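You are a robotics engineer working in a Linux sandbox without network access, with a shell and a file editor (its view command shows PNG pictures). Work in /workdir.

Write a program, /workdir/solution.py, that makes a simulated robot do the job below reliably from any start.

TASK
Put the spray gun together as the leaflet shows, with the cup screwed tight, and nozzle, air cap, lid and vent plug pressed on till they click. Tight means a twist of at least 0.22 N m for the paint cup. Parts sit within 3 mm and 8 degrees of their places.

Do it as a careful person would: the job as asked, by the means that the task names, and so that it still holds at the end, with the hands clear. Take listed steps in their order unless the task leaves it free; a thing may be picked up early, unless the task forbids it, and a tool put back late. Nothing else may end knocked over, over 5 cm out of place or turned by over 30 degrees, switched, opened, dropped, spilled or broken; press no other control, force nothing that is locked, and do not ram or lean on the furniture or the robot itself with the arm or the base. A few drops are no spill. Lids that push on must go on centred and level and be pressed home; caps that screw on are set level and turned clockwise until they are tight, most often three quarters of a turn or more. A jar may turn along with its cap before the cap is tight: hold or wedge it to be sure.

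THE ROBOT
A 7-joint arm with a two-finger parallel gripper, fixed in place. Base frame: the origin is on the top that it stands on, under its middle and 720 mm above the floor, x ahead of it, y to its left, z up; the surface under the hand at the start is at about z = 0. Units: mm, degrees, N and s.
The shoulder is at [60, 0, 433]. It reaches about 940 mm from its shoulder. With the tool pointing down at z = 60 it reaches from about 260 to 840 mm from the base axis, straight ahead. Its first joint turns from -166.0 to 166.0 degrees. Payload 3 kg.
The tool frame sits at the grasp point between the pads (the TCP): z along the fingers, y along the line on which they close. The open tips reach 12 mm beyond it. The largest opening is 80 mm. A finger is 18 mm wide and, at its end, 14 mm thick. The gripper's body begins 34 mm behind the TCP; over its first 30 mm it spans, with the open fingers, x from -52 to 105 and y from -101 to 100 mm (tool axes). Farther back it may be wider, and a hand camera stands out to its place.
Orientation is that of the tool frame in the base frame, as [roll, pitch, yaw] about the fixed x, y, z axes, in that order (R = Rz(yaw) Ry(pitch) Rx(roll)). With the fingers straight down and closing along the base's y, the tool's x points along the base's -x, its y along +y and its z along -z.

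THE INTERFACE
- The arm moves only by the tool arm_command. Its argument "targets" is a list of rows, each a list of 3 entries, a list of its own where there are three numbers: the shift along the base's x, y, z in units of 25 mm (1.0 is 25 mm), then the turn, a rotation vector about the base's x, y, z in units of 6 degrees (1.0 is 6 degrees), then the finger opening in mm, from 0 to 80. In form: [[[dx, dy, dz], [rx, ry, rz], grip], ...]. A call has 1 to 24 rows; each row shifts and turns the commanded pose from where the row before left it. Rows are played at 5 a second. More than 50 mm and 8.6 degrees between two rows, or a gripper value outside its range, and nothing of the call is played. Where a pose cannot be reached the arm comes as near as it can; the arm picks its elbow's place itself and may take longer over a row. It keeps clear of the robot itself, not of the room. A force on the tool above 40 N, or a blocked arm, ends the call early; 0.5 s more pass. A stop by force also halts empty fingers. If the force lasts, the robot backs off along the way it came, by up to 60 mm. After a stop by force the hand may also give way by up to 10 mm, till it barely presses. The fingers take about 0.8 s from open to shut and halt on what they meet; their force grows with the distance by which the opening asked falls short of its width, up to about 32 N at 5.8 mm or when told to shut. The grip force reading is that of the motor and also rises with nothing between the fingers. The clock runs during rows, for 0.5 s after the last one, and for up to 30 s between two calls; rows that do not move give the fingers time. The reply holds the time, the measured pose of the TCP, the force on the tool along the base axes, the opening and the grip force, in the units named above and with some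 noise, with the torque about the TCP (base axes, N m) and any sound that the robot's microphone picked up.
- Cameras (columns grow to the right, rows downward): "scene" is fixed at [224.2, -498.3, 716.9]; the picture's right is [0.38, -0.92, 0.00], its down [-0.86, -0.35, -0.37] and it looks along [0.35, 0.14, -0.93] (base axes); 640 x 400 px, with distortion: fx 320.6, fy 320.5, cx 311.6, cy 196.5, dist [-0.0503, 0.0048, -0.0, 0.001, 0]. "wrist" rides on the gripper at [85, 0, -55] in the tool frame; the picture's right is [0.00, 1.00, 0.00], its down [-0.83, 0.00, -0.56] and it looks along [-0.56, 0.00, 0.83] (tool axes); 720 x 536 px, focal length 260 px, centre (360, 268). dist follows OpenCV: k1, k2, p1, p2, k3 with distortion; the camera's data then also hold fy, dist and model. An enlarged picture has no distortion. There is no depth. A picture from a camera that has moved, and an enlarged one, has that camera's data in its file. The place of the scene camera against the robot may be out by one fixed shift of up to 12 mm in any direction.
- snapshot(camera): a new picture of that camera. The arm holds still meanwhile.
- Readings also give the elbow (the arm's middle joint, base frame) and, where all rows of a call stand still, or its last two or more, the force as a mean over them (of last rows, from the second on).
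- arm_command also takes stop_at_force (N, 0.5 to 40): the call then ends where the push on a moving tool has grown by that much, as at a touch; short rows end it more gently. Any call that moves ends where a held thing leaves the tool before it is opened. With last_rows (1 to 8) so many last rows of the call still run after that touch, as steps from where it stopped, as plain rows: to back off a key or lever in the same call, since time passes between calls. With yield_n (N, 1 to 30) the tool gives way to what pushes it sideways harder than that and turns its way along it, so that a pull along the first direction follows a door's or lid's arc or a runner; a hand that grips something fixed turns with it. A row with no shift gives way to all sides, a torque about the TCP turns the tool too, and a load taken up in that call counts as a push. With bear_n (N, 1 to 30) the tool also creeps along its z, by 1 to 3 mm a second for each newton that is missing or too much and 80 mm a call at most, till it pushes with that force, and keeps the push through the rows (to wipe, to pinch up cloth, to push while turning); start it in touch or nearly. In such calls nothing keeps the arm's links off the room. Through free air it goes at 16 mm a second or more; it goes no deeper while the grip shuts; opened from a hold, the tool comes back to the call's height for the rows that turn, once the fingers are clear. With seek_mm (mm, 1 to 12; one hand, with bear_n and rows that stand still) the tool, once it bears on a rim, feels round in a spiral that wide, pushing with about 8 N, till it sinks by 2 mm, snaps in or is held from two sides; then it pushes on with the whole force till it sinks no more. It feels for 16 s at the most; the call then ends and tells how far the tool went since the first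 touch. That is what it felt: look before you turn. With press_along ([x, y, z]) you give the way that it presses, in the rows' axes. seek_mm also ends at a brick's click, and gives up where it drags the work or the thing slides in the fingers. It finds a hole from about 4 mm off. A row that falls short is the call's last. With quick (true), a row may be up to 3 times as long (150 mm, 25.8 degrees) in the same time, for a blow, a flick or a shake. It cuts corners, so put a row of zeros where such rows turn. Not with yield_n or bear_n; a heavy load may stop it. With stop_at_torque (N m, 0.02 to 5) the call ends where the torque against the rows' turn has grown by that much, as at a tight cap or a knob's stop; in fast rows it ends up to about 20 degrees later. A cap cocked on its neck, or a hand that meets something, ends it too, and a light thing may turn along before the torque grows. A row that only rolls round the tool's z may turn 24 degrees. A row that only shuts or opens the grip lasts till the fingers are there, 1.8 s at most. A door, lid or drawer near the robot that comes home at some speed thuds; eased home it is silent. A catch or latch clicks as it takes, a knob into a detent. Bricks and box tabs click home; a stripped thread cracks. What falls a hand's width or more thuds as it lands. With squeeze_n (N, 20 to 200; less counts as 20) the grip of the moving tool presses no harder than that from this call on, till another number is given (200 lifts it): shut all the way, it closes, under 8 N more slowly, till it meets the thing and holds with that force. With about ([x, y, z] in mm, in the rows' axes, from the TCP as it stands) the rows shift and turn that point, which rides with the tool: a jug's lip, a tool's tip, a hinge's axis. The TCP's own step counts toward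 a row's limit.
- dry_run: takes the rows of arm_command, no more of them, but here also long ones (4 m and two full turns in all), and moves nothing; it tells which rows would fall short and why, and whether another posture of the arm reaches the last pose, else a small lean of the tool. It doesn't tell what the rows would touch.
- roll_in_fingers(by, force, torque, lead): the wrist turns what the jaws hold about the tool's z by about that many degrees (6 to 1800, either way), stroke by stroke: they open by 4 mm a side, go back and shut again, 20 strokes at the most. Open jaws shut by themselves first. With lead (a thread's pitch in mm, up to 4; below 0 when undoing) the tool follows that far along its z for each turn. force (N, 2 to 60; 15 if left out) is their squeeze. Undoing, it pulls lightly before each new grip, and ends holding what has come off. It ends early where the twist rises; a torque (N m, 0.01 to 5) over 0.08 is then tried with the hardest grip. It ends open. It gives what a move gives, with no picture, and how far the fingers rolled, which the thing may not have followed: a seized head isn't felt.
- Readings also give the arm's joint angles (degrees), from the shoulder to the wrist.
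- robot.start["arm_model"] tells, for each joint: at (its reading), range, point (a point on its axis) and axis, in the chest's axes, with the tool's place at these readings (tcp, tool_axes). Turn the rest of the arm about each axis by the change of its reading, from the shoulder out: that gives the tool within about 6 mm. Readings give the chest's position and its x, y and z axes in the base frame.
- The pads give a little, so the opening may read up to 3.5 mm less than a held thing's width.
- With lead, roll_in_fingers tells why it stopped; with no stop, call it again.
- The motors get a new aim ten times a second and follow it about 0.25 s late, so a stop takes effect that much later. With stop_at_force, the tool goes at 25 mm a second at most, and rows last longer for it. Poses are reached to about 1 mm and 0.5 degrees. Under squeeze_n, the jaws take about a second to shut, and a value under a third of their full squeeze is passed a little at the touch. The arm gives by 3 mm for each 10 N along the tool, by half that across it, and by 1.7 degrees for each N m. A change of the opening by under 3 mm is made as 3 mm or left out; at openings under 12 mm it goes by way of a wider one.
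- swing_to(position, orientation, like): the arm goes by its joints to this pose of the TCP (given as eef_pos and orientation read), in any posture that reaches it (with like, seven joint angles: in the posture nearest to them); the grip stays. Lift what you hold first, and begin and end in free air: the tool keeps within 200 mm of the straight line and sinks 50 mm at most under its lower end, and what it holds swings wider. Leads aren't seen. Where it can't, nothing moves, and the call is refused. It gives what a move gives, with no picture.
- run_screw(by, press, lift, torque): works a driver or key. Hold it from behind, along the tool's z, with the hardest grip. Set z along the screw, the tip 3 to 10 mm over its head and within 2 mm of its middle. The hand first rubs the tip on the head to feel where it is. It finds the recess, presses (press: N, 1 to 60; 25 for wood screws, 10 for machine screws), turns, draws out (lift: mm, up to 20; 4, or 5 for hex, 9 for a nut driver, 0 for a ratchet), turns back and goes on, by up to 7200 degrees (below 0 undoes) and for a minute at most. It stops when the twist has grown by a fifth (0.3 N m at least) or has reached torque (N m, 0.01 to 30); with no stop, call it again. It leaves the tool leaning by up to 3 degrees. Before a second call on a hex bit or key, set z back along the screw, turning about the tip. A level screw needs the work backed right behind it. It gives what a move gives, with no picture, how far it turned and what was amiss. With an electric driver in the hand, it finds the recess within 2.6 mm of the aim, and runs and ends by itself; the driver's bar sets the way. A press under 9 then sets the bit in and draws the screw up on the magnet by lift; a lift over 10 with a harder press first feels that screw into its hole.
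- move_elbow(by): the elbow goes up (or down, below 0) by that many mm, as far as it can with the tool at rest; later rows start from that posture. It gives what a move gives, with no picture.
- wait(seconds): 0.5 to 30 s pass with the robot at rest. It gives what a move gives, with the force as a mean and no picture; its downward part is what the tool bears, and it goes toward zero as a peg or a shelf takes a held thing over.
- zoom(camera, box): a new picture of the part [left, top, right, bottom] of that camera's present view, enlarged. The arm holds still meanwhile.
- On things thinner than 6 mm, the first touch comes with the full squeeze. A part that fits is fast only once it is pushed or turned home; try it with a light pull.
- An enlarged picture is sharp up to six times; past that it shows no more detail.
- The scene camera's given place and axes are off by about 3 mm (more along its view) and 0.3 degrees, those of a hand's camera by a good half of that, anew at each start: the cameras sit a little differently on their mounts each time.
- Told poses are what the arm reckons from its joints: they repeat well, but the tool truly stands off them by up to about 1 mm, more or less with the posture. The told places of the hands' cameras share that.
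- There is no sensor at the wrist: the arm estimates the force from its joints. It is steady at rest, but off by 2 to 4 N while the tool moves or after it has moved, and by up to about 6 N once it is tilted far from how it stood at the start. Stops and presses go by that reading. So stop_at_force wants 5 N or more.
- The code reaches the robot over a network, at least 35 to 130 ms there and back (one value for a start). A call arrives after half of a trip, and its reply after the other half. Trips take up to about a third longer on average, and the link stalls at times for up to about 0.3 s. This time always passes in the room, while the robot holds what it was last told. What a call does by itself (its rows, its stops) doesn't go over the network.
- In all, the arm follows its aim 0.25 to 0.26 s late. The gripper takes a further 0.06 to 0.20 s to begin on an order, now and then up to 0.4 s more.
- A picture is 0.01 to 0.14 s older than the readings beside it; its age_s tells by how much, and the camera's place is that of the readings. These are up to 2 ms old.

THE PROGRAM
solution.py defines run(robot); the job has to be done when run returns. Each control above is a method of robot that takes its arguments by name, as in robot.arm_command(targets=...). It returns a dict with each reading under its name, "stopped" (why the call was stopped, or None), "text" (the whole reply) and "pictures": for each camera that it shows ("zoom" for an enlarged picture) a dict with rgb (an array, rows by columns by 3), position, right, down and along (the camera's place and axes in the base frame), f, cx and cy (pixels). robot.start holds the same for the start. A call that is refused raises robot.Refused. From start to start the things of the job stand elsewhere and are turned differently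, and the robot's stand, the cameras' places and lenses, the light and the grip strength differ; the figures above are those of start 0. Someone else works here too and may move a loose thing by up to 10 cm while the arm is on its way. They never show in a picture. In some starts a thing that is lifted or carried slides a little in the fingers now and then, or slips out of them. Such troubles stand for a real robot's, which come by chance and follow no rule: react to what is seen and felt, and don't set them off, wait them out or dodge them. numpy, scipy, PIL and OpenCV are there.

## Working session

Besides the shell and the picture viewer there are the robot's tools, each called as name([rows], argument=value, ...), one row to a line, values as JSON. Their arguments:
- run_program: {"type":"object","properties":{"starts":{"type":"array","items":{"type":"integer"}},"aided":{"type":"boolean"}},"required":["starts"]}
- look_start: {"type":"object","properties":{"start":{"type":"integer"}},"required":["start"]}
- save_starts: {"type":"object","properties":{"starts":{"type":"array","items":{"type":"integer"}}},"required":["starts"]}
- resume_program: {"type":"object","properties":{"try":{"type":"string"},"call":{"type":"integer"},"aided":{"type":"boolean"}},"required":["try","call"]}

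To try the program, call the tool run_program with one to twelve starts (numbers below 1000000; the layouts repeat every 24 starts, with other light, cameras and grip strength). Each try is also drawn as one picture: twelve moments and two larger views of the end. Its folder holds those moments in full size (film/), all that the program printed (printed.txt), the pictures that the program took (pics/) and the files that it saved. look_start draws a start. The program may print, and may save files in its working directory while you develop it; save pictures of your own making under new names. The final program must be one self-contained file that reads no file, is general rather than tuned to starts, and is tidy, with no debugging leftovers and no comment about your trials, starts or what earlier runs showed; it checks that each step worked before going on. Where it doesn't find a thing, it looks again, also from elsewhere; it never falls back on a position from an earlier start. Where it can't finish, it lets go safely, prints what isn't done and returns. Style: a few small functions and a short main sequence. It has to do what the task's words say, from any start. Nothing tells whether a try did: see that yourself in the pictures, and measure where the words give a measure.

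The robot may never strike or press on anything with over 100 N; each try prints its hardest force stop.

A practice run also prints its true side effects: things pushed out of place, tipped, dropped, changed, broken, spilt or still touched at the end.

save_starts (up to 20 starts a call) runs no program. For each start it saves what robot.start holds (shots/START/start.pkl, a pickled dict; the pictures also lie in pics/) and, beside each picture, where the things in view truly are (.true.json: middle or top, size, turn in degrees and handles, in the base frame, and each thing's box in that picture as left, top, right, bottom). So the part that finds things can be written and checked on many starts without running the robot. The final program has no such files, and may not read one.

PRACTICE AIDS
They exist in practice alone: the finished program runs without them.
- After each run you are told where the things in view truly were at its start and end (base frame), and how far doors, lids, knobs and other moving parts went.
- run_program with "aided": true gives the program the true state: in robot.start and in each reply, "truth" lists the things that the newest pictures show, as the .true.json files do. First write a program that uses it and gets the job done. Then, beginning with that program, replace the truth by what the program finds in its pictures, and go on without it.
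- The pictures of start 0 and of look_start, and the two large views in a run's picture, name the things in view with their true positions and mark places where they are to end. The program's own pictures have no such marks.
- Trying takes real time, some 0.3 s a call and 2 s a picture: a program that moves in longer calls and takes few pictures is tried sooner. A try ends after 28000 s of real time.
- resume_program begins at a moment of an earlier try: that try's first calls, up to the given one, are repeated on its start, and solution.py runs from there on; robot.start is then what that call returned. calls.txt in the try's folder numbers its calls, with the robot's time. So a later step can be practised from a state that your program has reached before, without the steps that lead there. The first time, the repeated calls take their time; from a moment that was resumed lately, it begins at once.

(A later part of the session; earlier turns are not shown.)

```bash
cd /workdir; cat src/70_assembling.py src/80_main.py
```

```text
# ---------------------------------------------------------------- putting parts on the gun

TIGHT = 0.33
PITCH = 1.5

# The tries at a socket: how far to aim aside, and how widely to feel round. Parts that click would tip while feeling.
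STRAIGHT_TRIES = [(0, 0), (1.8, 0), (-1.8, 0), (0, 3)]
FEELING_TRIES = [(0, 2.5), (0, 4), (0, 6)]


def straighten(arm, seat, seen, end):
    """Turn the hand till a part that has tipped in the fingers is in line with its seat, with its end at that point."""
    arm.held = inverse(arm.pose) @ seat @ seen
    arm.line(seat @ frame(end, Z, seen[:3, 0]) @ inverse(arm.held), step=1, turn=2, stop_at_force=8)


def feel_in(job, part, seat, seek):
    """Push the part in the fingers into its socket, feeling round for it if need be; tells whether it will stay."""
    arm, inward = job.arm, -seat[:3, 2]
    arm.line(shift(inward * (part.seat.clear - part.seat.meets)) @ arm.aim, step=4, stop_at_force=7)
    arm.push(inward, 8, arm.proud_of(seat) + 1.5)
    if seek and arm.proud_of(seat) > part.seat.stays + 0.7 * bool(part.press):
        arm.bear(inward, 10, seek_mm=seek)
    for force in (15, 21, 27) if part.press else [0]:
        if force:
            arm.push(inward, force)
        seen = look_on_gun(job, part)
        if seen is None:
            return False
        tilt = angle_between(seen[:3, 2], Z)
        if part is SEAL and tilt > 10 and 4 < seen[2, 3] < part.seat.meets:
            straighten(arm, seat, seen, seen[2, 3] * Z)
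            continue
        if norm(seen[:2, 3]) > 2.5 or tilt > (30 if part is SEAL else 12):
            return False
        if part.clicks and tilt > 2.5:
            straighten(arm, seat, seen, seen[:3, 3])
        if seen[2, 3] < part.seat.stays and arm.proud_of(seat) < part.seat.stays + 1:
            return True
        if seen[2, 3] > part.seat.meets - 1.2:
            return False
    return False


def put_on(job, part):
    """Bring the part in the fingers to its socket, put it in as far as the grip can, and let go."""
    arm, seat = job.arm, job.seat(part)
    arm.offers, arm.heard = arm.offers + 1, ""
    options = ways_to_set(job.room, part, seat_goal(part, seat), arm.held, least=-2)
    roll = inverse(seat @ upright(part.seat.proud)) @ options[arm.carry_to_best(options)][1][2] @ arm.held

    def tool_at(distance, aside=0.0):
        sideways = shift(aside * np.cross(seat[:3, 2], arm.pose[:3, 1]))
        return sideways @ seat @ upright(distance) @ roll @ inverse(arm.held)

    for aside, seek in STRAIGHT_TRIES if part.clicks else FEELING_TRIES:
        arm.move(tool_at(part.seat.clear + 7), step=10)
        before = arm.held
        if not look_in_hand(job) or norm(difference(before, arm.held)[1]) > 14:
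            raise Trouble("it has slipped in the fingers")
        seat, _ = look_at_seat(job, part)
        arm.move(tool_at(part.seat.clear + 2, aside), step=4)
        arm.settle(tool_at(part.seat.clear + 2, aside))
        if feel_in(job, part, seat, seek):
            let_go(job, job.mounted)
            return
        arm.move(shift(seat[:3, 2] * (part.seat.clear + 4 - arm.proud_of(seat))) @ arm.pose, step=5)
    arm.move(tool_at(part.seat.clear + STAND_OFF), step=10)
    raise Trouble("it does not go into its socket")


def ways_to_press(job, part, start):
    """Options (cost, poses) for pressing on a part: with the finger tips from above, their sides along the barrel.

    If the part sits cocked, it is best that one finger comes down on its high side.
    """
    seat, (face, opening) = job.seat(part), part.press
    out = seat[:3, 2]
    if out[2] > 0.5:
        touches = [frame(carry(seat, (face + 12) * Z), -Z, heading(yaw)) for yaw in range(0, 360, 15)]
    else:
        touches = [frame(carry(seat, (face + PAD_HALF) * Z) + PAD_MIDDLE, -Z, side * out) for side in (1, -1)]
    ways = [[shift(out * (start + 10) + 30 * Z) @ touch, shift(out * start) @ touch, touch] for touch in touches]
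    fingers, body = least_gaps(job.room, np.array(ways), part, opening, opening)
    costs = np.maximum(0, 1 - body / 10) + 12 * np.abs(np.array(touches)[:, :3, 0] @ job.mounted[part][:3, 2])
    return [(costs[k], ways[k]) for k in np.flatnonzero((body > 2) & (fingers > 0))]


def press_home(job, part):
    """Press a part home with the fingers, harder and harder; tells whether it was heard or felt to go."""
    arm, seat, opening = job.arm, job.seat(part), part.press.opening
    out, start = seat[:3, 2], max(local(seat, job.mounted[part][:3, 3])[2] + 7, part.seat.meets)
    options = ways_to_press(job, part, start)
    above, near, touch = options[arm.go_to_best(options)][1]
    arm.grip(opening)
    arm.move(shift(out * 10) @ near, step=15)
    arm.move(near, step=5)
    arm.settle(near)
    arm.push(-out, 7, start + 3)
    for force in (24, 27, 33, 38, 33) if part.clicks else (16, 24, 32):
        clicked = "snap" in arm.heard
        arm.push(-out, force)
        short = (arm.pose[:3, 3] - touch[:3, 3]) @ out
        wedged = arm.width > opening + 4
        if wedged:
            arm.grip(min(80, arm.width + 9))
        if wedged or short < -2.5 or (clicked if part.clicks else short < 1.0):
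            break
    arm.move(shift(out * 10) @ near, step=8)
    arm.move(above)
    arm.grip(80)
    return not part.clicks or "snap" in arm.heard or abs(short) < 1.3


def screw_tight(job, part):
    """Take the cup from above and turn it clockwise till the twist says that it is tight."""
    arm, pose = job.arm, job.mounted[part]
    top = frame(carry(job.seat(part), (local(job.seat(part), pose[:3, 3])[2] + 72) * Z), -Z)
    strokes = [[top @ spin(Z, start + turn) for turn in range(0, 121, 30)] for start in range(0, 360, 30)]
    options = [(0.0, [shift(45 * Z) @ stroke[0], *stroke]) for stroke in strokes]
    arm.move(options[arm.go_to_best(options)][1][1], step=5, stop_at_force=10)
    arm.grip(0)
    arm.bear(-Z, 5)
    for _ in range(6):
        stopped = arm.call("roll_in_fingers", by=720, force=30, torque=TIGHT, lead=PITCH)["stopped"]
        arm.opening = 80.0
        if stopped:
            break
    arm.rest()
    arm.move(frame(arm.pose[:3, 3] + 55 * Z, -Z, arm.pose[:3, 0]), step=11)
    return "torque asked for" in (stopped or "")


def take_off(job, part):
    """Take a part that sits askew off the gun again, with the grasp that put it on, unless it is stuck."""
    arm, pose = job.arm, job.mounted[part]
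    goal = seat_goal(part, job.seat(part))._replace(poses=np.array([pose @ spin(Z, roll) for roll in part.rolls]))
    options = [(cost, poses[::-1]) for cost, poses in ways_to_set(job.room, part, goal, arm.held, least=-1)]
    _, tool, _, away = options[arm.go_to_best(options)][1]
    arm.grip(min(80, part.width + 12))
    arm.move(tool, step=5, stop_at_force=8)
    shut_on(job, part, inverse(tool) @ pose if part is CAP else arm.held)
    arm.offers = 1
    if arm.line(away, step=3, stop_at_force=25):
        let_go(job, job.mounted)


def make_fast(job, part):
    """Press or screw a part that is on the gun home, and see that it is."""
    fast = "snap" in job.arm.heard if part.clicks else part not in (SEAL, CUP)
    for attempt in range(3):
        if not inspect(job, part, afresh=attempt == 2):
            raise Trouble("it is not on the gun")
        if fast and (sits_within(job, part, 0.9, 3) or attempt == 2 and sits_within(job, part, 2.0, 6)):
            job.note(part, job.seat(part), job.mounted)
            return
        if attempt < 2 and (part.press or part is CUP):
            fast = press_home(job, part) if part.press else screw_tight(job, part)
    take_off(job, part)
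    raise Trouble("it did not go home")


def get_clear(job):
    """After trouble, take the hand back out into free air."""
    arm = job.arm
    if not arm.part and arm.opening == 0 and arm.width > 3:
        arm.grip(min(80, arm.width + 9))
    ways = [[shift(distance * direction) @ arm.pose for distance in (10, 30)]
            for direction in (-arm.pose[:3, 2], Z, job.bench.gun[:3, 0])]
    gaps = [job.room.gaps_along(arm.posture, way, arm.balls()) for way in ways]
    for k in np.argsort([-gap.sum() for gap in gaps]):
        if gaps[k][0] < 12 and gaps[k][-1] > gaps[k][0] and arm.can_follow(ways[k]):
            arm.line(ways[k][-1], step=5, stop_at_force=15)
            return


def fit_on(job, part, tries):
    """Put a part on, unless an earlier try has left it there, and make it fast."""
    arm = job.arm
    may_be_on = tries > 2 or norm(arm.pose[:3, 3] - job.seat(part)[:3, 3]) < 150
    if may_be_on and not arm.part and part not in job.loose:
        inspect(job, part, afresh=tries % 2 == 0)
    if part not in job.mounted:
        fetch(job, part)
        put_on(job, part)
    make_fast(job, part)
    print(f"The {part.name} is on.")
    job.done.append(part)
    arm.offers = 0
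    check_done(job)


def assemble(job):
    """Fit the parts on in their order, trying again as long as there is hope."""
    tries = Counter()
    while job.left():
        part = job.left()[0]
        tries[part] += 1
        if tries[part] > 9:
            raise Trouble(f"the {part.name} would not go on")
        try:
            fit_on(job, part, tries[part])
        except Trouble as trouble:
            print(f"Trouble with the {part.name}: {trouble}.")
            with suppress(Trouble):
                get_clear(job)


# ---------------------------------------------------------------- the job

def learn_bench(job):
    """Find the gun and what stands round it, starting over if a look fails."""
    for _ in range(3):
        try:
            calibrate_camera(job.arm)
            job.bench = Bench(job.room, find_gun(job.arm))
            measure_leaflet(job)
            measure_gun(job)
            return
        except Trouble as trouble:
            print(f"Trouble with the gun: {trouble}.")
    raise Trouble("the gun could not be made out")


def leave(job):
    """Lay down what is still in the fingers, and lift the open hand clear of the work."""
    arm = job.arm
    try:
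        if arm.part:
            lay_down(job)
        arm.grip(80)
        if job.bench:
            go_to_view(arm, carry(job.bench.gun, [(0, -60, 150)]), 330)
    except Trouble as trouble:
        print(f"The hand could not be parked: {trouble}.")


def run(robot):
    job = Job(robot)
    try:
        learn_bench(job)
        survey(job, PARTS)
        assemble(job)
    except Trouble as trouble:
        print(f"Stopped, as {trouble}. Not done: {', '.join(part.name for part in job.left())}.")
    leave(job)
```

```bash
cd /workdir; cat src/10_geometry.py src/20_kinematics.py src/30_room.py src/35_picture.py
```

```text
"""Put the spray gun together: nozzle, air cap, strainer, seal, cup, sieve, lid, vent plug.

Units are mm, N and degrees (joint angles in radians). A pose is a 4 x 4 matrix.
"""
from collections import Counter, namedtuple
from contextlib import suppress
from copy import copy
from functools import cached_property
from operator import itemgetter

import cv2
import numpy as np
from scipy.linalg import block_diag
from scipy.spatial.transform import Rotation

X, Y, Z = np.eye(3)
BASE = np.eye(4)


class Trouble(Exception):
    """A step did not go as planned."""


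class NoWay(Trouble):
    """The arm finds no way to a place."""


# ---------------------------------------------------------------- geometry

def norm(v):
    return np.linalg.norm(v, axis=-1)


def unit(v):
    v = np.asarray(v, float)
    return v / np.maximum(norm(v), 1e-9)[..., None]


def heading(degrees):
    return np.array([np.cos(np.radians(degrees)), np.sin(np.radians(degrees)), 0.0])


def angle_between(a, b):
    return np.degrees(np.arccos(np.clip((unit(a) * unit(b)).sum(-1), -1, 1)))


def shift(offset):
    pose = np.eye(4)
    pose[:3, 3] = offset
    return pose


def spin(axis, degrees):
    pose = np.eye(4)
    pose[:3, :3] = Rotation.from_rotvec(np.multiply(axis, degrees), degrees=True).as_matrix()
    return pose


def frame(origin, z, x=None):
    """The pose at origin with this z axis, and its x axis as near to x as can be."""
    z = unit(z)
    if x is None or norm(np.cross(z, x)) < 1e-6:
        x = X if abs(z[0]) < 0.9 else Y
    y = unit(np.cross(z, x))
    pose = shift(origin)
    pose[:3, :3] = np.column_stack([np.cross(y, z), y, z])
    return pose


def inverse(pose):
    return np.linalg.inv(pose)


def carry(pose, points):
    """Points given in the pose's frame, in the outer frame."""
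    return np.asarray(points, float) @ pose[:3, :3].T + pose[:3, 3]


def local(pose, points):
    """Points of the outer frame, in the pose's frame."""
    return (np.asarray(points, float) - pose[:3, 3]) @ pose[:3, :3]


def difference(start, end):
    """The shift and the rotation vector (degrees) that lead from one pose to the other."""
    turn = Rotation.from_matrix(end[:3, :3] @ start[:3, :3].T).as_rotvec(degrees=True)
    return end[:3, 3] - start[:3, 3], turn


def moved(pose, move, turn):
    """The pose, shifted and turned about its own origin by a rotation vector (degrees)."""
    return shift(pose[:3, 3] + move) @ spin(turn, 1) @ shift(-pose[:3, 3]) @ pose


def in_steps(start, end, step, turn):
    """The poses after start on the straight way to end, at most step mm and turn degrees apart."""
    move, rotation = difference(start, end)
    count = int(max(norm(move) / step, norm(rotation) / turn)) + 1
    return [moved(start, move * k / count, rotation * k / count) for k in range(1, count + 1)]


def grid(*values):
    return np.stack(np.meshgrid(*values, indexing="ij"), -1).reshape(-1, len(values)).astype(float)


# ---------------------------------------------------------------- the arm's kinematics and shape

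SHOULDER = np.array([60.0, 0.0, 433.0])
UPPER_ARM = np.array([82.5, 0.0, 316.0])
FOREARM = np.array([-82.5, 0.0, 384.0])
WRIST_TO_TCP = np.array([-88.0, 0.0, 207.0])
JOINT_AXES = (2, 1, 2, 1, 2, 1, 2)
JOINT_RANGE = np.radians([[-164, 164], [-99, 99], [-164, 164], [6, 174], [-164, 164], [-33, 179], [-209, 119]])

# Balls (x, y, z, radius) that fill each link, in that link's frame.
LINK_BALLS = [np.array(balls, float) for balls in (
    [(0, 0, -190, 60), (0, 0, -130, 58), (0, -30, -60, 58), (0, -70, 0, 58), (0, 0, 0, 58)],
    [(0, 70, 0, 58), (0, 35, 60, 58), (0, 0, 120, 58), (0, 0, 180, 58)],
    [(0, 0, 235, 58), (45, 30, 280, 55), (82, 55, 316, 55)],
    [(0, 0, 0, 55), (0, -55, 0, 55), (-40, -30, 40, 55), (-82, 0, 75, 58), (-82, 0, 120, 58)],
    [(0, 0, -230, 58), (0, 35, -190, 50), (0, 70, -150, 40), (0, 85, -110, 36), (0, 90, -70, 36),
     (0, 85, -30, 42), (0, 80, 0, 50), (0, 35, 0, 52)],
    [(0, 0, 0, 54), (-45, 0, 0, 52), (-52, 0, -38, 48), (-90, 0, -45, 52), (-88, 0, -10, 50), (-88, 0, 25, 50)])]
HAND_BALLS = np.vstack([
    grid([-16, 0, 16], np.linspace(-96, 96, 15), [-39], [8]),
    grid([0], np.linspace(-80, 80, 9), [-59], [28]), grid([0], np.linspace(-76, 76, 7), [-86], [31]),
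    grid([-47], [-14, 0, 14], [-50], [8]), grid([-40], [-8, 8], [-58, -72], [17]),
    grid([91], [-7, 7], [-62], [20]),
    [(65, 0, -78, 11), (45, 0, -86, 11), (0, 0, -135, 54), (0, -55, -127, 30), (0, -78, -122, 24), (0, 70, -118, 16),
     (0, 92, -105, 16)]])
FINGER_BALLS = np.vstack([
    grid([-4.5, 0, 4.5], [0, 7, 14], [12], [0]), grid([-9, 9], np.linspace(0, 14, 4), [12, 6, 0, -7], [0]),
    grid([-3, 3], [7], [5, -3], [6]), grid([-4, 4], [15], [-14], [7]), grid([-4, 4], [20], [-26], [8])])


def twist(frames, axis, angle):
    """Rotation matrices, turned about one of their own axes."""
    i, j = (axis + 1) % 3, (axis + 2) % 3
    cos, sin = np.cos(angle)[:, None], np.sin(angle)[:, None]
    out = frames.copy()
    out[..., i] = cos * frames[..., i] + sin * frames[..., j]
    out[..., j] = cos * frames[..., j] - sin * frames[..., i]
    return out


def link_frames(postures):
    """Axes and origins of the seven links for an array of postures; the last is the tool."""
    axes, frames = [], np.tile(np.eye(3), (len(postures), 1, 1))
    for axis, angle in zip(JOINT_AXES, postures.T):
        frames = twist(frames, axis, angle)
        axes.append(frames)
    shoulder = np.tile(SHOULDER, (len(postures), 1))
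    elbow = shoulder + axes[2] @ UPPER_ARM
    wrist = elbow + axes[3] @ FOREARM
    return axes, [shoulder, shoulder, shoulder, elbow, wrist, wrist, wrist + axes[5] @ WRIST_TO_TCP]


def postures_for(pose):
    """The postures that reach a tool pose, sampled over the last joint."""
    q7 = np.radians(np.arange(-205.0, 118.0, 4.0))
    sixth = twist(np.tile(pose[:3, :3], (len(q7), 1, 1)), 2, -q7)
    reach = pose[:3, 3] - sixth @ WRIST_TO_TCP - SHOULDER
    a, b = norm(UPPER_ARM), norm(FOREARM)
    seen = np.einsum("nij,ni->nj", sixth, reach)
    with np.errstate(invalid="ignore"):
        q4 = np.radians(angle_between(UPPER_ARM, FOREARM)) + np.arccos((norm(reach) ** 2 - a * a - b * b) / (2 * a * b))
        across = UPPER_ARM[0] * np.cos(q4) - UPPER_ARM[2] * np.sin(q4) + FOREARM[0]
        along = UPPER_ARM[0] * np.sin(q4) + UPPER_ARM[2] * np.cos(q4) + FOREARM[2]
        roll = np.arcsin(-seen[:, 1] / across)
    found = []
    for q5 in (roll, np.pi - roll):
        q6 = np.arctan2(across * np.cos(q5), along) - np.arctan2(seen[:, 0], seen[:, 2])
        third = twist(twist(twist(sixth, 1, -q6), 2, -q5), 1, -q4)
        for side in (1, -1):
            q1 = np.arctan2(side * third[:, 1, 2], side * third[:, 0, 2])
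            q2 = side * np.arccos(np.clip(third[:, 2, 2], -1, 1))
            q3 = np.arctan2(side * third[:, 2, 1], -side * third[:, 2, 0])
            found.append(np.column_stack([q1, q2, q3, q4, q5, q6, q7]))
    found = np.vstack(found)
    middle = JOINT_RANGE.mean(1)
    found = (found[np.isfinite(found).all(1)] - middle + np.pi) % (2 * np.pi) - np.pi + middle
    return found[joint_room(found) > 0]


def joint_room(postures):
    """How far the nearest joint limit is, in degrees."""
    return np.degrees(np.minimum(postures - JOINT_RANGE[:, 0], JOINT_RANGE[:, 1] - postures).min(-1))


def follow(postures, pose):
    """Move the postures as little as possible to a tool pose nearby; tells which of them got there."""
    for _ in range(6):
        axes, origins = link_frames(postures)
        hinges = [frames[:, :, axis] for frames, axis in zip(axes, JOINT_AXES)]
        jacobian = np.stack([np.hstack([np.cross(hinge, origins[6] - origin), 200 * hinge])
                             for hinge, origin in zip(hinges, origins)], -1)
        turn = Rotation.from_matrix(pose[:3, :3] @ axes[6].transpose(0, 2, 1)).as_rotvec()
        error = np.hstack([pose[:3, 3] - origins[6], 200 * turn])
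        normal = jacobian @ jacobian.transpose(0, 2, 1) + 30 * np.eye(6)
        step = (jacobian.transpose(0, 2, 1) @ np.linalg.solve(normal, error[..., None]))[..., 0]
        postures = postures + step / np.maximum(1, np.abs(step).max(1, keepdims=True) / 0.3)
    return postures, norm(error) < 1.0


def hand_balls(opening):
    """The hand and both fingers as balls in the tool frame."""
    finger = FINGER_BALLS + [0, opening / 2, 0, 0]
    return np.vstack([HAND_BALLS, finger, finger * [1, -1, 1, 1]])


def link_balls(postures, tool_balls):
    """For each link, the centres (postures, balls, 3) and the radii of its balls."""
    return [(np.einsum("nij,kj->nki", frames, balls[:, :3]) + origin[:, None], balls[:, 3])
            for frames, origin, balls in zip(*link_frames(postures), LINK_BALLS + [tool_balls])]


def link_margin(postures):
    """The room to leave round the links: more with the wrist bent back, where a swing may end in another posture."""
    return 8 + 24 * np.clip(-np.degrees(postures[:, 5]) / 8, 0, 1)


def strain(postures):
    """A cost that favours postures with the elbow up, a straight wrist and room at the limits."""
    room = np.degrees(np.minimum(postures - JOINT_RANGE[:, 0], JOINT_RANGE[:, 1] - postures))
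    cramped = (np.maximum(0, 1 - room / [25, 15, 25, 12, 25, 20, 25]) ** 2).sum(1)
    stretched = np.maximum(0, 1 - (np.degrees(postures[:, 3]) - 27) / 25) ** 2
    return 3 * cramped + 3 * stretched + 0.25 * postures[:, 2] ** 2 + 0.2 * postures[:, 4] ** 2


# ---------------------------------------------------------------- obstacles and paths

Block = namedtuple("Block", "pose half round")


def box(pose, low, high):
    low, high = np.array(low, float), np.array(high, float)
    return Block(pose @ shift((low + high) / 2), (high - low) / 2, False)


def rod(pose, start, end, radius):
    start, end = np.array(start, float), np.array(end, float)
    return Block(pose @ frame((start + end) / 2, end - start), np.array([radius, radius, norm(end - start) / 2]), True)


def block_distance(block, points):
    p = np.abs(local(block.pose, points))
    if block.round:
        over = np.column_stack([np.hypot(p[:, 0], p[:, 1]), p[:, 2]]) - block.half[1:]
    else:
        over = p - block.half
    return norm(np.maximum(over, 0)) + np.minimum(over.max(1), 0)


def gap_to(blocks, centres, radii, far=40.0):
    """For each set of balls (sets, balls, 3), its clearance from the blocks, up to far."""
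    points, radii = centres.reshape(-1, 3), np.tile(radii, len(centres))
    low, high = (points - radii[:, None] - far).T.copy(), (points + radii[:, None] + far).T.copy()
    gaps = np.full(len(points), far)
    for block in blocks:
        middle, extent = block.pose[:3, 3], np.abs(block.pose[:3, :3]) @ block.half
        near = np.flatnonzero(low[2] < middle[2] + extent[2])
        for k in range(3):
            near = near[(low[k, near] < middle[k] + extent[k]) & (high[k, near] > middle[k] - extent[k])]
        if len(near):
            gaps[near] = np.minimum(gaps[near], block_distance(block, points[near]) - radii[near])
    return gaps.reshape(len(centres), -1).min(1)


def shadowed(eye, points, blocks):
    """Which points lie behind one of the blocks, seen from the eye."""
    hidden = np.zeros(len(points), bool)
    for block in blocks:
        start, ends = local(block.pose, eye), local(block.pose, points)
        with np.errstate(divide="ignore", invalid="ignore"):
            times = (np.array([-block.half, block.half])[:, None] - start) / (ends - start)
        enter, leave = times.min(0).max(1), times.max(0).min(1)
        hidden |= (enter < leave) & (leave > 0) & (enter < 1)
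    return hidden


STAND = [box(BASE, (-198, -130, 72), (149, 219, 101)), rod(BASE, (10, 0, 0), (10, 0, 75), 115),
         rod(BASE, (-160, 172, 100), (-160, 172, 1300), 28), rod(BASE, (-160, 172, 100), (-160, 172, 116), 46),
         rod(BASE, (60, 0, 100), (60, 0, 245), 100), box(BASE, (-98, -92, 100), (70, 92, 200))]
CLUTTER_HEIGHT = 40.0


class Room:
    """Everything that the arm has to keep clear of, as named lists of blocks, and the tool poses that did no good."""

    def __init__(self, scene_camera):
        self.things = {"stand": STAND, "table": [box(BASE, (-2000, -2000, -200), (2000, 2000, 0))],
                       "scene camera": [box(shift(scene_camera), (-45, -45, -35), (45, 45, 400))]}
        self.failed, self.random = [], np.random.default_rng(0)

    def blocks(self, without=()):
        return [block for name, blocks in self.things.items() if name not in without for block in blocks]

    def reluctance(self, poses):
        """A cost for tool poses that are like those that did no good."""
        costs = np.zeros(len(poses))
        for old in self.failed:
            costs += 4 * np.exp(-np.square((poses - old)[:, :3] / [0.5, 0.5, 0.5, 18]).sum((1, 2)))
        return costs

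    def tool_gap(self, poses, balls, without=()):
        """The clearance of balls that ride on the tool, for an array of tool poses."""
        if not len(poses):
            return np.zeros(0)
        centres = np.einsum("nij,kj->nki", poses[:, :3, :3], balls[:, :3]) + poses[:, None, :3, 3]
        return gap_to(self.blocks(without), centres, balls[:, 3], far=15.0)

    def arm_gap(self, postures, tool_balls, with_tool=True):
        """The clearance of the arm from the room and from itself, for an array of postures."""
        links = link_balls(postures, tool_balls)

        def joined(*which):
            return np.concatenate([links[k][0] for k in which], 1), np.concatenate([links[k][1] for k in which])

        def apart(one, other):
            return (norm(one[0][:, :, None] - other[0][:, None]) - one[1][:, None] - other[1]).min((1, 2))

        big = tool_balls[:, 3] > 10
        hand = links[6][0][:, big], links[6][1][big]
        gaps = [gap_to(self.blocks(), *joined(2, 3, 4, 5)) - link_margin(postures),
                apart(joined(4, 5), joined(0, 1)), apart(hand, joined(0, 1, 2, 3)) - 5,
                apart(hand, (links[4][0][:, :4], links[4][1][:4])) + 10]
        if with_tool:
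            gaps.append(gap_to(self.blocks(), *links[6]))
        return np.min(gaps, 0)

    def gaps_along(self, posture, poses, tool_balls, with_tool=True):
        """The clearance of the arm in a posture, and at each of the poses as it moves straight on through them."""
        postures = [posture[None]]
        for pose in poses:
            postures.append(follow(postures[-1], pose)[0])
        return self.arm_gap(np.vstack(postures), tool_balls, with_tool)

    def route(self, start, goal, tool_balls):
        """Postures between which the arm can swing freely from start to goal, or None."""
        def gap(postures):
            axes, origins = link_frames(postures)
            lowest = (axes[6][:, 2] @ tool_balls[:, :3].T - tool_balls[:, 3]).min(1) + origins[6][:, 2]
            return np.minimum(self.arm_gap(postures, tool_balls), np.maximum(lowest - CLUTTER_HEIGHT, 3))

        at_ends = gap(np.array([start, goal]))

        def free(a, b):
            steps = np.linspace(a, b, int(np.degrees(np.abs(b - a).max()) / 1.5) + 2)
            from_ends = np.degrees(np.abs(steps[:, None] - [start, goal]).max(2))
            needed = np.minimum(18.0, (at_ends - 1.5 + 0.5 * from_ends).min(1))
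            return all((gap(steps[k]) >= needed[k]).all() for k in (slice(2, None, 5), slice(None)) if len(steps[k]))

        path = [start, goal] if free(start, goal) else self.grow_trees(start, goal, free)
        if path is None:
            return None
        short = [0]
        while short[-1] < len(path) - 1:
            here = short[-1]
            short.append(next(k for k in range(len(path) - 1, here, -1) if k == here + 1 or free(path[here], path[k])))
        return [path[k] for k in short]

    def grow_trees(self, start, goal, free):
        """Grow a tree of postures from each end until the two meet."""
        trees = [[[start]], [[goal]]]
        for count in range(1, 1500):
            own, other = trees[count % 2], trees[1 - count % 2]
            aim = start + self.random.random() * (goal - start) + self.random.normal(0, 0.35 + count % 700 / 500, 7)
            aim = np.clip(aim, JOINT_RANGE[:, 0] + 0.08, JOINT_RANGE[:, 1] - 0.08)
            branch = min(own, key=lambda b: norm(b[-1] - aim))
            new = branch[-1] + unit(aim - branch[-1]) * min(norm(aim - branch[-1]), self.random.uniform(0.2, 0.9))
            if not free(branch[-1], new):
                continue
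            own.append(branch + [new])
            for meeting in sorted(other, key=lambda b: norm(b[-1] - new))[:2]:
                if free(new, meeting[-1]):
                    path = own[-1] + meeting[::-1]
                    return path if count % 2 == 0 else path[::-1]
        return None

    def low_way(self, start, end, turn, tool_balls):
        """Tool poses from start to end, turning as given and no higher than the things in between ask for, or None."""
        move = end[:3, 3] - start[:3, 3]
        shares = np.linspace(0, 1, int(max(norm(move[:2]) / 19, norm(turn) / 6)) + 2)
        poses = np.array([moved(start, share * move, share * turn) for share in shares])
        poses[:, 2, 3] = CLUTTER_HEIGHT - (poses[:, 2, :3] @ tool_balls[:, :3].T - tool_balls[:, 3]).min(1)
        blocked = np.arange(len(poses))
        for _ in range(35):
            blocked = blocked[self.tool_gap(poses[blocked], tool_balls) < 14]
            poses[blocked, 2, 3] += 10
        heights = np.concatenate([[start[2, 3]], poses[:, 2, 3], [end[2, 3]]])
        apart = np.abs(np.arange(len(heights)) - np.arange(1, len(heights) - 1)[:, None])
        poses[:, 2, 3] = (heights - 18 * np.maximum(apart - 1, 0)).max(1)
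        way = [start] + [pose for a, b in zip([start, *poses], [*poses, end]) for pose in in_steps(a, b, 27, 7)]
        gaps = self.tool_gap(np.array(way), tool_balls)
        return way if gaps.min() > min(6, gaps[0], gaps[-1]) - 1 else None

    def postures_along(self, poses, tool_balls, first=None):
        """The postures from which straight moves lead through the poses, the postures they end in, and their costs."""
        first = postures = postures_for(poses[0]) if first is None else first
        costs = strain(first)
        for k, pose in enumerate(poses):
            if not len(postures):
                break
            after, there = follow(postures, pose) if k else (postures, True)
            gaps = self.arm_gap(after, tool_balls, with_tool=False)
            good = there & (joint_room(after) > 2.5) & (gaps > 0) & (np.abs(after - postures).max(1) < 0.8)
            costs = np.maximum(costs, strain(after) + np.maximum(0, 1 - gaps / 20))
            first, postures, costs = first[good], after[good], costs[good]
        return first, postures, costs


def is_gentle(start, goal):
    """Whether the tool stays near the straight line in a swing from one posture to the other."""
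    tool = link_frames(np.linspace(start, goal, 13))[1][6]
    straight = np.linspace(tool[0], tool[-1], 13)
    return norm(tool - straight).max() < 110 and tool[:, 2].min() > straight[:, 2].min() - 25


# ---------------------------------------------------------------- pictures

TABLE_COLOUR = np.array([192.0, 176.0, 136.0])


def hand_blocks(tool, opening):
    """The parts of the hand that its camera sees."""
    blocks = [box(tool, (-22, -105, -100), (22, 105, -33))]
    for side in (BASE, spin(Z, 180)):
        finger = tool @ side @ shift((0, opening / 2, 0))
        blocks += [box(finger, (-9.4, -0.3, -7.6), (9.4, 15.5, 12.4)),
                   box(finger @ shift((0, 9, -7)) @ spin(X, 25), (-11.5, -1, -40), (11.5, 11, 4))]
    return blocks


class Picture:
    """A picture without distortion, and the camera that took it."""

    def __init__(self, shot):
        self.rgb, self.f, self.centre = np.ascontiguousarray(shot["rgb"]), shot["f"], np.array([shot["cx"], shot["cy"]])
        self.pose = frame(shot["position"], shot["along"], np.array(shot["right"]))
        self.tool, self.opening, self.table_colour = None, 0.0, TABLE_COLOUR
        if "dist" in shot:
            lens = np.array([[self.f, 0, shot["cx"]], [0, self.f, shot["cy"]], [0, 0, 1]])
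            self.rgb = cv2.undistort(self.rgb, lens, np.array(shot["dist"], float))

    @property
    def eye(self):
        return self.pose[:3, 3]

    def project(self, points):
        seen = local(self.pose, points)
        return self.f * seen[..., :2] / np.maximum(seen[..., 2:], 1.0) + self.centre

    def rays(self, pixels):
        flat = (np.asarray(pixels, float) - self.centre) / self.f
        return unit(np.concatenate([flat, np.ones_like(flat[..., :1])], -1) @ self.pose[:3, :3].T)

    def at_height(self, pixels, z):
        rays = self.rays(pixels)
        return self.eye + rays * (z - self.eye[2]) / np.minimum(rays[..., 2:], -1e-3)

    @cached_property
    def smooth(self):
        return cv2.GaussianBlur(16 * np.sqrt(self.rgb.astype(np.float32) + 4), (0, 0), 1.0)

    def likeness(self, shades, shrink=1.0):
        """How well each pixel obeys the rules of one of the shades, from -1 to 1."""
        blurred = cv2.GaussianBlur(self.rgb, (0, 0), 0.7)
        small = cv2.resize(blurred, None, fx=1 / shrink, fy=1 / shrink, interpolation=cv2.INTER_AREA)
        red, green, blue = np.moveaxis(np.log((small + 8.0) / (self.table_colour + 8.0)), 2, 0)
        tones = np.dstack([red - green, blue - green, green, np.ones_like(green)])
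        return np.max([(tones @ np.transpose(rules)).min(2) for rules in shades], 0).clip(-1, 1).astype(np.float32)

    def hidden(self, points, covers=()):
        """Which points lie behind the robot's own hand or behind one of the blocks."""
        hand = [] if self.tool is None else hand_blocks(self.tool, self.opening)
        return shadowed(self.eye, points, [*covers, *hand])

    def shows(self, points, covers=()):
        return self.holds(self.project(points), 12) & ~self.hidden(points, covers)

    def holds(self, pixels, border=2):
        return ((pixels > border) & (pixels < np.array(self.rgb.shape[1::-1]) - 1 - border)).all(-1)
```

```bash
cd /workdir; cat src/36_shapes.py src/37_models.py src/38_bench.py src/39_parts.py
```

```text
# ---------------------------------------------------------------- shapes, and fitting them to pictures

class Lathe:
    """A solid of revolution about the z axis of its pose, given by the (radius, height) corners of its outline."""

    CELL = 0.1

    def __init__(self, outline, pose=BASE):
        self.outline, self.pose = np.array(outline, float), pose
        self.low = self.outline[:, 1].min() - 1
        corners = (self.outline - [0, self.low]) / self.CELL
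        self.section = np.zeros(corners.max(0).astype(int)[::-1] + 10, np.uint8)
        cv2.fillPoly(self.section, [corners.round().astype(np.int32)], 1)
        self.section = cv2.erode(self.section, np.ones((5, 5), np.uint8)) > 0

    def at(self, pose):
        other = copy(self)
        other.pose = pose @ self.pose
        return other

    def contains(self, points):
        p = local(self.pose, points)
        rows = np.clip((p[..., 2] - self.low) / self.CELL, 0, self.section.shape[0] - 1).astype(int)
        columns = np.minimum(np.hypot(p[..., 0], p[..., 1]) / self.CELL, self.section.shape[1] - 1).astype(int)
        return self.section[rows, columns]

    def surface(self, spacing):
        """Points all over it."""
        sides = zip(self.outline, self.outline[1:])
        rings = np.vstack([np.linspace(a, b, int(norm(b - a) / spacing) + 2) for a, b in sides])
        angles = [np.linspace(0, 2 * np.pi, int(2 * np.pi * radius / spacing) + 2) for radius, _ in rings]
        return carry(self.pose, np.vstack([np.column_stack([radius * np.cos(a), radius * np.sin(a), 0 * a + height])
                                           for (radius, height), a in zip(rings, angles)]))

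    def edges(self, eye):
        """Points on the circles at the corners and on the limbs seen from the eye, and their tangents."""
        x, y, z = local(self.pose, eye)
        points, tangents = [], []
        for radius, height in self.outline[self.outline[:, 0] > 0]:
            angles = np.linspace(0, 2 * np.pi, 12 + 4 * int(radius / 1.3), endpoint=False)
            points.append(np.column_stack([radius * np.cos(angles), radius * np.sin(angles), 0 * angles + height]))
            tangents.append(np.column_stack([-np.sin(angles), np.cos(angles), 0 * angles]))
        for (r0, h0), (r1, h1) in zip(self.outline, self.outline[1:]):
            cosine = (r0 + (r1 - r0) * (z - h0) / (h1 - h0)) / np.hypot(x, y) if h1 - h0 > 1.7 else 1
            if abs(cosine) < 1:
                for angle in np.arctan2(y, x) + np.array([-1, 1]) * np.arccos(cosine):
                    ends = np.array([[r * np.cos(angle), r * np.sin(angle), h] for r, h in ((r0, h0), (r1, h1))])
                    points.append(np.linspace(*ends, int((h1 - h0) / 1.3) + 2)[1:-1])
                    tangents.append(np.tile(unit(ends[1] - ends[0]), (len(points[-1]), 1)))
        return carry(self.pose, np.vstack(points)), np.vstack(tangents) @ self.pose[:3, :3].T


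class Shape:
    """A rigid thing: lathes and straight edges that can be seen, and blocks and screens (lathes) that hide them."""

    def __init__(self, lathes=(), lines=(), blocks=(), screens=()):
        self.lathes, self.lines, self.blocks, self.screens = lathes, np.array(lines, float), blocks, screens
        self.middle = carry(lathes[0].pose, Z * lathes[0].outline[:, 1].mean()) if lathes else self.lines.mean((0, 1))

    def contains(self, points):
        inside = np.zeros(points.shape[:-1], bool)
        for lathe in (*self.lathes, *self.screens):
            inside |= lathe.contains(points)
        for block in self.blocks:
            inside |= block_distance(block, points.reshape(-1, 3)).reshape(inside.shape) < 0
        return inside

    def in_sight(self, points, eye):
        """Which points of its surface the eye can see."""
        sight = points[:, None] + unit(eye - points)[:, None] * np.cumsum(np.linspace(0.3, 3.0, 60))[:, None]
        return ~self.contains(sight).any(1)

    def edges(self, eye):
        """The points and tangents of the edges that the eye can see."""
        found = [lathe.edges(eye) for lathe in self.lathes]
        found += [(np.linspace(a, b, 10), np.tile(unit(b - a), (10, 1))) for a, b in self.lines]
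        points, tangents = (np.vstack(column) for column in zip(*found))
        seen = self.in_sight(points, eye)
        return points[seen], tangents[seen]


def edge_evidence(picture, shape, pose, reach, covers):
    """Look across each visible edge of the shape for steps in colour, up to reach mm away.

    Gives how each edge point moves across its edge with the pose, and the offsets (mm) and strengths of the steps.
    """
    points, tangents = shape.edges(local(pose, picture.eye))
    points, tangents = carry(pose, points), tangents @ pose[:3, :3].T
    pixels = picture.project(points)
    run = picture.project(points + 0.1 * tangents) - pixels
    scale = picture.f / norm(points - picture.eye)
    keep = picture.holds(pixels, 4) & (norm(run) > 0.03 * scale) & ~picture.hidden(points, covers)
    points, pixels, run, scale = points[keep], pixels[keep], unit(run[keep]), scale[keep]
    if not len(points):
        return np.zeros((0, 6)), np.zeros((0, 3)), np.zeros((0, 3)), scale
    across = run[:, ::-1] * [1, -1]
    half = int(reach * scale.mean()) + 4
    spots = (pixels[:, None, None] + np.arange(-half, half + 1)[:, None, None] * across[:, None, None]
             + np.linspace(-1, 1, 5)[:, None] * np.clip(0.4 * scale, 1, 3)[:, None, None, None] * run[:, None, None])
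    spots = spots.reshape(len(points), -1, 2).astype(np.float32)
    colours = cv2.remap(picture.smooth, spots, None, cv2.INTER_LINEAR, borderMode=cv2.BORDER_REPLICATE)
    colours = colours.reshape(len(points), -1, 5, 3).mean(2)
    steps = norm(colours[:, 2:] - colours[:, :-2])
    before, here, after = steps[:, :-2], steps[:, 1:-1], steps[:, 2:]
    peaks = np.where((here > before) & (here >= after), here, 0)
    offsets = np.arange(2 - half, half - 1) + 0.5 * (after - before) / np.maximum(2 * here - before - after, 1e-6)
    best = np.argsort(-peaks, axis=1)[:, :3]
    offsets, peaks = np.take_along_axis(offsets, best, 1), np.take_along_axis(peaks, best, 1)
    slopes = np.column_stack([((picture.project(points + 0.1 * axis) - pixels) * across).sum(1) for axis in (X, Y, Z)])
    slopes /= 0.1 * scale[:, None]
    slopes = np.hstack([slopes, np.radians(np.cross(points - pose[:3, 3], slopes))])
    return slopes, offsets / scale[:, None], peaks ** 2 / (peaks ** 2 + 8.0 ** 2), scale


def fit(shape, guess, pictures, slack, reach=3.0, covers=(), size_doubt=0.03, axes=BASE):
    """The pose near the guess at which the shape's edges lie on those in the pictures, and the share that do.

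    slack is how far the guess may be off: along the x, y, z of axes in mm, then about them in degrees. In each
    picture the shape may seem larger or smaller by size_doubt, so that its size says little about its distance.
    """
    sights = np.array([carry(guess, shape.middle) - picture.eye for picture in pictures]) * size_doubt
    stiffness = [axes[:3, :3] / np.square(half) @ axes[:3, :3].T for half in (slack[:3], slack[3:])]
    prior = block_diag(*stiffness, np.eye(len(pictures)))
    pose, sizes, share = guess, np.zeros(len(pictures)), 0.0
    for width in reach * np.array([1, 0.6, 0.35, 0.2, 0.1]):
        evidence = [edge_evidence(picture, shape, shift(size * sight) @ pose, max(1.5 * width, 0.8), covers)
                    for picture, size, sight in zip(pictures, sizes, sights)]
        slopes, offsets, strengths, scales = (np.concatenate(column) for column in zip(*evidence))
        if len(slopes) < 12:
            return pose, 0.0
        own_picture = np.repeat(np.eye(len(pictures)), [len(found[0]) for found in evidence], axis=0)
        slopes = np.hstack([slopes, own_picture * (slopes[:, :3] @ sights.T)])
        sigma = np.maximum(0.5 * width, np.hypot(0.12, 0.6 / scales))[:, None]
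        gone, step = np.concatenate([*difference(guess, pose), sizes]), np.zeros(len(prior))
        for _ in range(5):
            votes = strengths * np.exp(-0.5 * ((offsets - (slopes @ step)[:, None]) / sigma) ** 2)
            weights = votes / (votes.sum(1, keepdims=True) + 0.15) / sigma ** 2 / 10
            step = np.linalg.solve(slopes.T * weights.sum(1) @ slopes + prior,
                                   slopes.T @ (weights * offsets).sum(1) - prior @ gone)
        pose, sizes = moved(pose, step[:3], step[3:6]), sizes + step[6:]
        misses = (offsets - (slopes @ step)[:, None]) / np.hypot(0.25, 0.8 / scales)[:, None]
        share = (strengths * np.exp(-0.5 * misses ** 2)).max(1).mean()
    return pose, share


# ---------------------------------------------------------------- the gun and the finger pads

# The gun's frame: origin on the table under the inlet, x along the barrel to the nose, z up.
BARREL = frame((0, 0, 125), X, Y)
GUN = Shape(
    [Lathe([(0, -97.5), (6.9, -97.5), (7.9, -96.5), (7.9, -77.5), (10.8, -77.5), (11.8, -76.5), (11.8, 30.7),
            (17.3, 30.7), (17.3, 37.5), (13.45, 37.5), (13.45, 44.9), (12.45, 45.9), (6.3, 45.9), (5.25, 44.9),
            (5.25, 37.8), (0, 37.8)], BARREL),
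     Lathe([(0, 125), (13.75, 125), (13.75, 146.3), (9.4, 146.3), (9.4, 158.6), (7.9, 160.1), (6.1, 160.1),
            (6.1, 140), (0, 140)])],
    blocks=[rod(BASE, (23.5, 0, 125), (29.5, 0, 125), 21.5), rod(BASE, (-47, 0, 125), (-47, -26, 125), 7.5),
            box(BASE, (-92, -3.5, 150), (-58, 3.5, 162)), box(BASE, (-68, -3.5, 135), (-58, 3.5, 162)),
            box(BASE, (-72, -11, 60), (-42, 11, 118))])

# The edges of one dark finger pad that the hand camera sees, with y from the pad's face.
PAD_EDGES = np.array([[(8.77, 1.2, 9.3), (8.77, 7.5, 9.3)], [(8.77, 1, -5.64), (8.77, 7.5, -5.64)],
                      [(-8.77, 0.7, -5.64), (-8.77, 7, -5.64)], [(8.77, 9.29, 8), (8.77, 9.29, -4)],
                      [(7, 8.17, -5.64), (-6, 8.17, -5.64)], [(-8.77, -0.05, -4.5), (-8.77, -0.05, 0)]])


def mount_from_pads(picture):
    """The true place of the camera on the tool, from a picture of the two pads, and how well they fit."""
    pad = PAD_EDGES + [0, picture.opening / 2, 0]
    tool, picture.tool = picture.tool, None
    pads = Shape(lines=np.vstack([pad, pad * [1, -1, 1]]))
    seen, share = fit(pads, tool, [picture], (3, 3, 3, 0.17, 0.17, 0.17), 7, size_doubt=0)
    picture.tool = tool
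    return inverse(seen) @ picture.pose, share


# ---------------------------------------------------------------- the bench round the gun

LEAFLET_SLOPE = spin(X, -27)


def gun_blocks(gun):
    blocks = [rod(gun @ BARREL, (0, 0, start), (0, 0, end), radius) for start, end, radius in
              ((-98, 30, 12), (23.5, 30, 21.5), (30, 37.5, 17.4), (37.5, 46, 13.5))]
    return blocks + [
        rod(gun, (0, 0, 125), (0, 0, 146.3), 14), rod(gun, (0, 0, 146), (0, 0, 160), 9.5),
        rod(gun, (-47, 0, 125), (-47, -26, 125), 8), box(gun, (-94, -4, 135), (-57, 4, 163)),
        box(gun @ shift((-56, 0, 120)) @ spin(Y, 14), (-14, -11, -92), (14, 11, 0)),
        box(gun, (-38, -5, 50), (-17, 5, 115)), box(gun, (-96, -19, 0), (-60, 16, 34))]


def fixture_blocks(gun):
    """The gun's foot plate, the jig with its peg and the tray with its rails."""
    blocks = [box(gun, (-123, -40, 0), (37, 40, 5)), box(gun, (-350, -80, 0), (-190, 40, 18)),
              rod(gun, (-270, -55, 18), (-270, -55, 26), 12.5), rod(gun, (-270, -55, 26), (-270, -55, 35), 8),
              box(gun, (175, -55, 0), (325, 15, 18))]
    blocks += [rod(gun, (x, y, 5), (x, y, 9), 6) for x in (-111, 26) for y in (-30, 30)]
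    return blocks + [box(gun, (200, -31, 18), (230, -9, 21)), box(gun, (270, -35, 18), (310, -5, 21))]


class Bench:
    """The gun and the fixed things round it."""

    def __init__(self, room, gun):
        self.gun = gun = frame(gun[:3, 3] * [1, 1, 0], Z, gun[:3, 0])
        self.fixtures = fixture_blocks(gun)
        wall = box(gun, (-2000, 435, 0), (2000, 900, 2000))
        room.things.update(gun=gun_blocks(gun), fixtures=self.fixtures, wall=[wall])

    def on_table(self, points):
        p = local(self.gun, points)
        return (np.abs(p[..., 0] - 10) < 670) & (p[..., 1] > -395) & (p[..., 1] < 430)

    def height_under(self, point):
        """The height of the table, or of the fixture on it, at a point."""
        tops = [block.pose[2, 3] + block.half[2] for block in self.fixtures
                if block_distance(block, [(point[0], point[1], block.pose[2, 3])])[0] < 0]
        return max(tops, default=0.0) + 0.5


def leaflet_blocks(foot):
    return [box(foot @ LEAFLET_SLOPE, (-216, -5, -5), (216, 25, 303)), box(foot, (-216, 120, 0), (216, 205, 255)),
            box(foot, (-216, 60, 0), (216, 130, 125))]


# ---------------------------------------------------------------- the parts

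Grasp = namedtuple("Grasp", "cost held")
PAD_MIDDLE, PAD_HALF = 3.2 * Z, 8.8

# A part's place in the gun's frame, and distances from there along its axis: where it is clear of all that is on
# the gun, where it meets its socket, how near it stays on by itself, and how near the grip can bring it.
Seat = namedtuple("Seat", "pose clear meets stays proud")

# How the fingers press a part home: the height of the face they bear on, and their opening.
Press = namedtuple("Press", "face opening")


class Part:
    """A part of the gun. Its frame has the origin at the end that goes on first, and z back along its axis.

    tilts are the angles from upright at which it can rest. band is the (from, to, radius) stretch where the fingers
    hold it. leans are the best angle between the fingers and the way it goes on, and the largest at which the hand
    camera still sees it go on.
    """

    def __init__(self, name, outline, tilts, band, leans, seat, press=None, clicks=False, horns=False):
        self.name, self.tilts, self.band, self.leans, self.seat, self.press = name, tilts, band, leans, seat, press
        self.shape, self.clicks = Shape([Lathe(outline)]), clicks
        self.outline = np.array(outline + [(3, 35)] * horns, float)
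        (self.radius, self.length), self.width = self.outline.max(0), 2 * band[2]
        self.size = 0.75 * np.hypot(self.radius, self.length / 2)
        self.cloud = self.shape.lathes[0].surface(self.size / 28)
        self.bare_from = 22.1 if horns else np.inf
        self.rolls = (0, 180) if horns else range(0, 360, 15)
        self.slices = [(26, 35, 15.5)] * horns
        for a, b in zip(outline, outline[1:]):
            steps = np.linspace(a, b, int(abs(b[0] - a[0]) / 4) + 2)
            self.slices += [(p[1], q[1], max(p[0], q[0])) for p, q in zip(steps, steps[1:]) if q[1] > p[1]]

    def middle(self, pose):
        return carry(pose, (0, 0, self.length / 2))

    def coloured_from(self, eye):
        """The points of its coloured surface that its bare end, if any, does not hide from an eye in its frame."""
        points = self.cloud[self.cloud[:, 2] < self.bare_from]
        for height in (self.bare_from, self.bare_from + 4) if eye[2] > self.bare_from + 4 else ():
            crossing = points + (eye - points) * (height - points[:, 2:]) / (eye[2] - points[:, 2:])
            points = points[norm(crossing[:, :2]) > self.radius - 0.1]
        return points

    def corners(self, pose, margin=0.0):
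        sides = [-self.radius - margin, self.radius + margin]
        return carry(pose, grid(sides, sides, [-margin, self.length + margin]))

    def blocks(self, pose):
        return [rod(pose, (0, 0, low), (0, 0, high), radius) for low, high, radius in self.slices]

    @cached_property
    def skin(self):
        """Points round its outside."""
        rings = {(h, radius) for low, high, radius in self.slices
                 for h in np.linspace(low, high, int((high - low) / 12) + 2)}
        return np.array([radius * heading(angle) + h * Z for h, radius in rings for angle in range(0, 360, 15)])

    def balls(self, pose):
        return np.column_stack([carry(pose, self.skin[::2]), np.zeros(len(self.skin) // 2)])

    def lying(self, tilt):
        """Its pose at that tilt on a level surface through the origin, with its middle on the z axis."""
        axis = carry(spin(Y, tilt), Z)
        return frame(-axis * X * self.length / 2 - Z * (self.outline @ [-axis[0], axis[2]]).min(), axis, Y)

    @cached_property
    def grasps(self):
        """For each lean of the fingers, the ways to hold it, the best first. The fingers close along its x."""
        low, high, radius = self.band
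        half, found = (high - low) / 2, {}
        offsets = grid(np.arange(-half - 11, half + 11, max(0.4, half / 8)), np.arange(-9, 9.1, 1.0))
        for lean in np.arange(-135, 136, 7.5):
            aside, _, ahead = spin(Y, lean)[:3, :3].T
            middles = offsets @ [ahead, aside]
            band = middles[:, None] + np.linspace(-half, half, 90)[:, None] * ahead
            touching = np.abs(band).max(2) < PAD_HALF - 0.4
            touch = touching.mean(1) * 2 * half / min(2 * half, 14)
            off_middle = norm((band * touching[..., None]).sum(1)) / np.maximum(touching.sum(1), 1)
            costs = 5 * np.maximum(0, 1 - touch) + (off_middle / 7) ** 2 + (offsets[:, 0] / max(half, 20)) ** 2 / 3
            found[lean] = [Grasp(costs[k], frame(PAD_MIDDLE + middles[k] + (low + half) * ahead, -ahead, Y))
                           for k in np.argsort(costs) if touch[k] > 0.5]
        return found


def upright(height):
    return shift((0, 0, height))


NOZZLE = Part(
    "nozzle",
    [(0, 0), (4, 0), (5, 1), (5, 7.8), (9.35, 7.8), (9.35, 18.65), (6.9, 18.65), (2.05, 21.2), (1.75, 25.75),
     (0, 25.75)],
    tilts=(0, 57, 90, 137), band=(8, 18.6, 9.4), leans=(-90, 60),
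    seat=Seat(BARREL @ upright(38.2), 8, 8, 5.6, 3), press=Press(18.65, 14), clicks=True)
CAP = Part(
    "air cap",
    [(13.6, 22), (13.6, 1), (14.6, 0), (17.2, 0), (17.2, 22.05), (16.9, 26.1), (2.8, 26.1), (2.8, 22)],
    tilts=(0, 90, 142), band=(1, 25, 17.2), leans=(-90, 15),
    seat=Seat(BARREL @ upright(38), 26, 8, 3.8, 0), press=Press(35, 14), clicks=True, horns=True)
STRAINER = Part(
    "strainer",
    [(0, 0), (5.7, 0), (5.7, 11.5), (8.5, 11.5), (8.5, 13.3), (5.45, 13.3), (5.45, 37.5), (0, 37.5)],
    tilts=(0, 97, 180), band=(14, 37.5, 5.5), leans=(0, 75),
    seat=Seat(upright(149.2), 11.5, 11.5, 5, 0))
SEAL = Part(
    "seal",
    [(9.9, 4.5), (9.9, 0), (14.5, 0), (14.5, 4.5), (9.9, 4.5)],
    tilts=(0, 90), band=(0, 4.5, 14.5), leans=(0, 60),
    seat=Seat(upright(146.5), 41, 15, 11.5, 1), press=Press(4.5, 23))
CUP = Part(
    "cup",
    [(10.9, 20), (10.9, 0), (14.6, 0), (14.6, 20.2), (25.1, 32.9), (25.1, 81.9), (22.8, 81.9), (22.8, 34)],
    tilts=(0, 72, 90, 180), band=(34, 81, 25.1), leans=(60, 105),
    seat=Seat(upright(151), 36, 11, 6.5, 4))
SIEVE = Part(
    "sieve",
    [(0, 0), (16.5, 0), (21, 18), (24.8, 18), (24.8, 20), (19.45, 20), (14.75, 2.2), (4.5, 2.2), (4.5, 31.8),
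     (0, 31.8)],
    tilts=(0, 65, 150, 180), band=(23, 31.8, 4.5), leans=(0, 60),
    seat=Seat(upright(215), 18, 10, 5, 0))
LID = Part(
    "lid",
    [(25.3, 8), (25.3, 0), (28.4, 0), (28.4, 10), (8.5, 31.2), (8.5, 36.1), (4.9, 36.1), (3.9, 35.1), (3.9, 28)],
    tilts=(0, 127, 180), band=(0, 10, 28.4), leans=(0, 75),
    seat=Seat(upright(225), 23, 11, 5.5, 0), press=Press(36.1, 3), clicks=True)
PLUG = Part(
    "vent plug",
    [(0, 0), (2.6, 0), (3.55, 1), (3.55, 8), (7.85, 8), (7.85, 19.8), (0, 19.8)],
    tilts=(0, 58, 90, 180), band=(8, 19.8, 7.9), leans=(45, 75),
    seat=Seat(upright(253.1), 8, 8, 5.0, 3), press=Press(19.8, 3), clicks=True)
PARTS = [NOZZLE, CAP, STRAINER, SEAL, CUP, SIEVE, LID, PLUG]

# The parts that could be knocked or drawn off again, each with the part that shuts it in, if any.
SHUT_IN_BY = {NOZZLE: CAP, CAP: None, STRAINER: CUP, SEAL: CUP, SIEVE: LID, LID: None, PLUG: None}

# The bare face of the air cap, which hides its colour from above, and the two square horns on it.
CAP_FACE = Lathe([(0, 26.1), (16.9, 26.1), (17.2, 22)]).surface(0.8)
HORN_CORNERS = grid((9.2, 14.8), (-3.1, 3.1), (27.3, 33.9))
HORNS = Shape(lines=[carry(side, (a, b)) for side in (BASE, spin(Z, 180)) for a in HORN_CORNERS for b in HORN_CORNERS
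                     if (a < b).sum() == 1 and (a <= b).all()],
              blocks=[box(side, (9.5, -2.8, 26), (14.5, 2.8, 33.6)) for side in (BASE, spin(Z, 180))],
              screens=CAP.shape.lathes)
```

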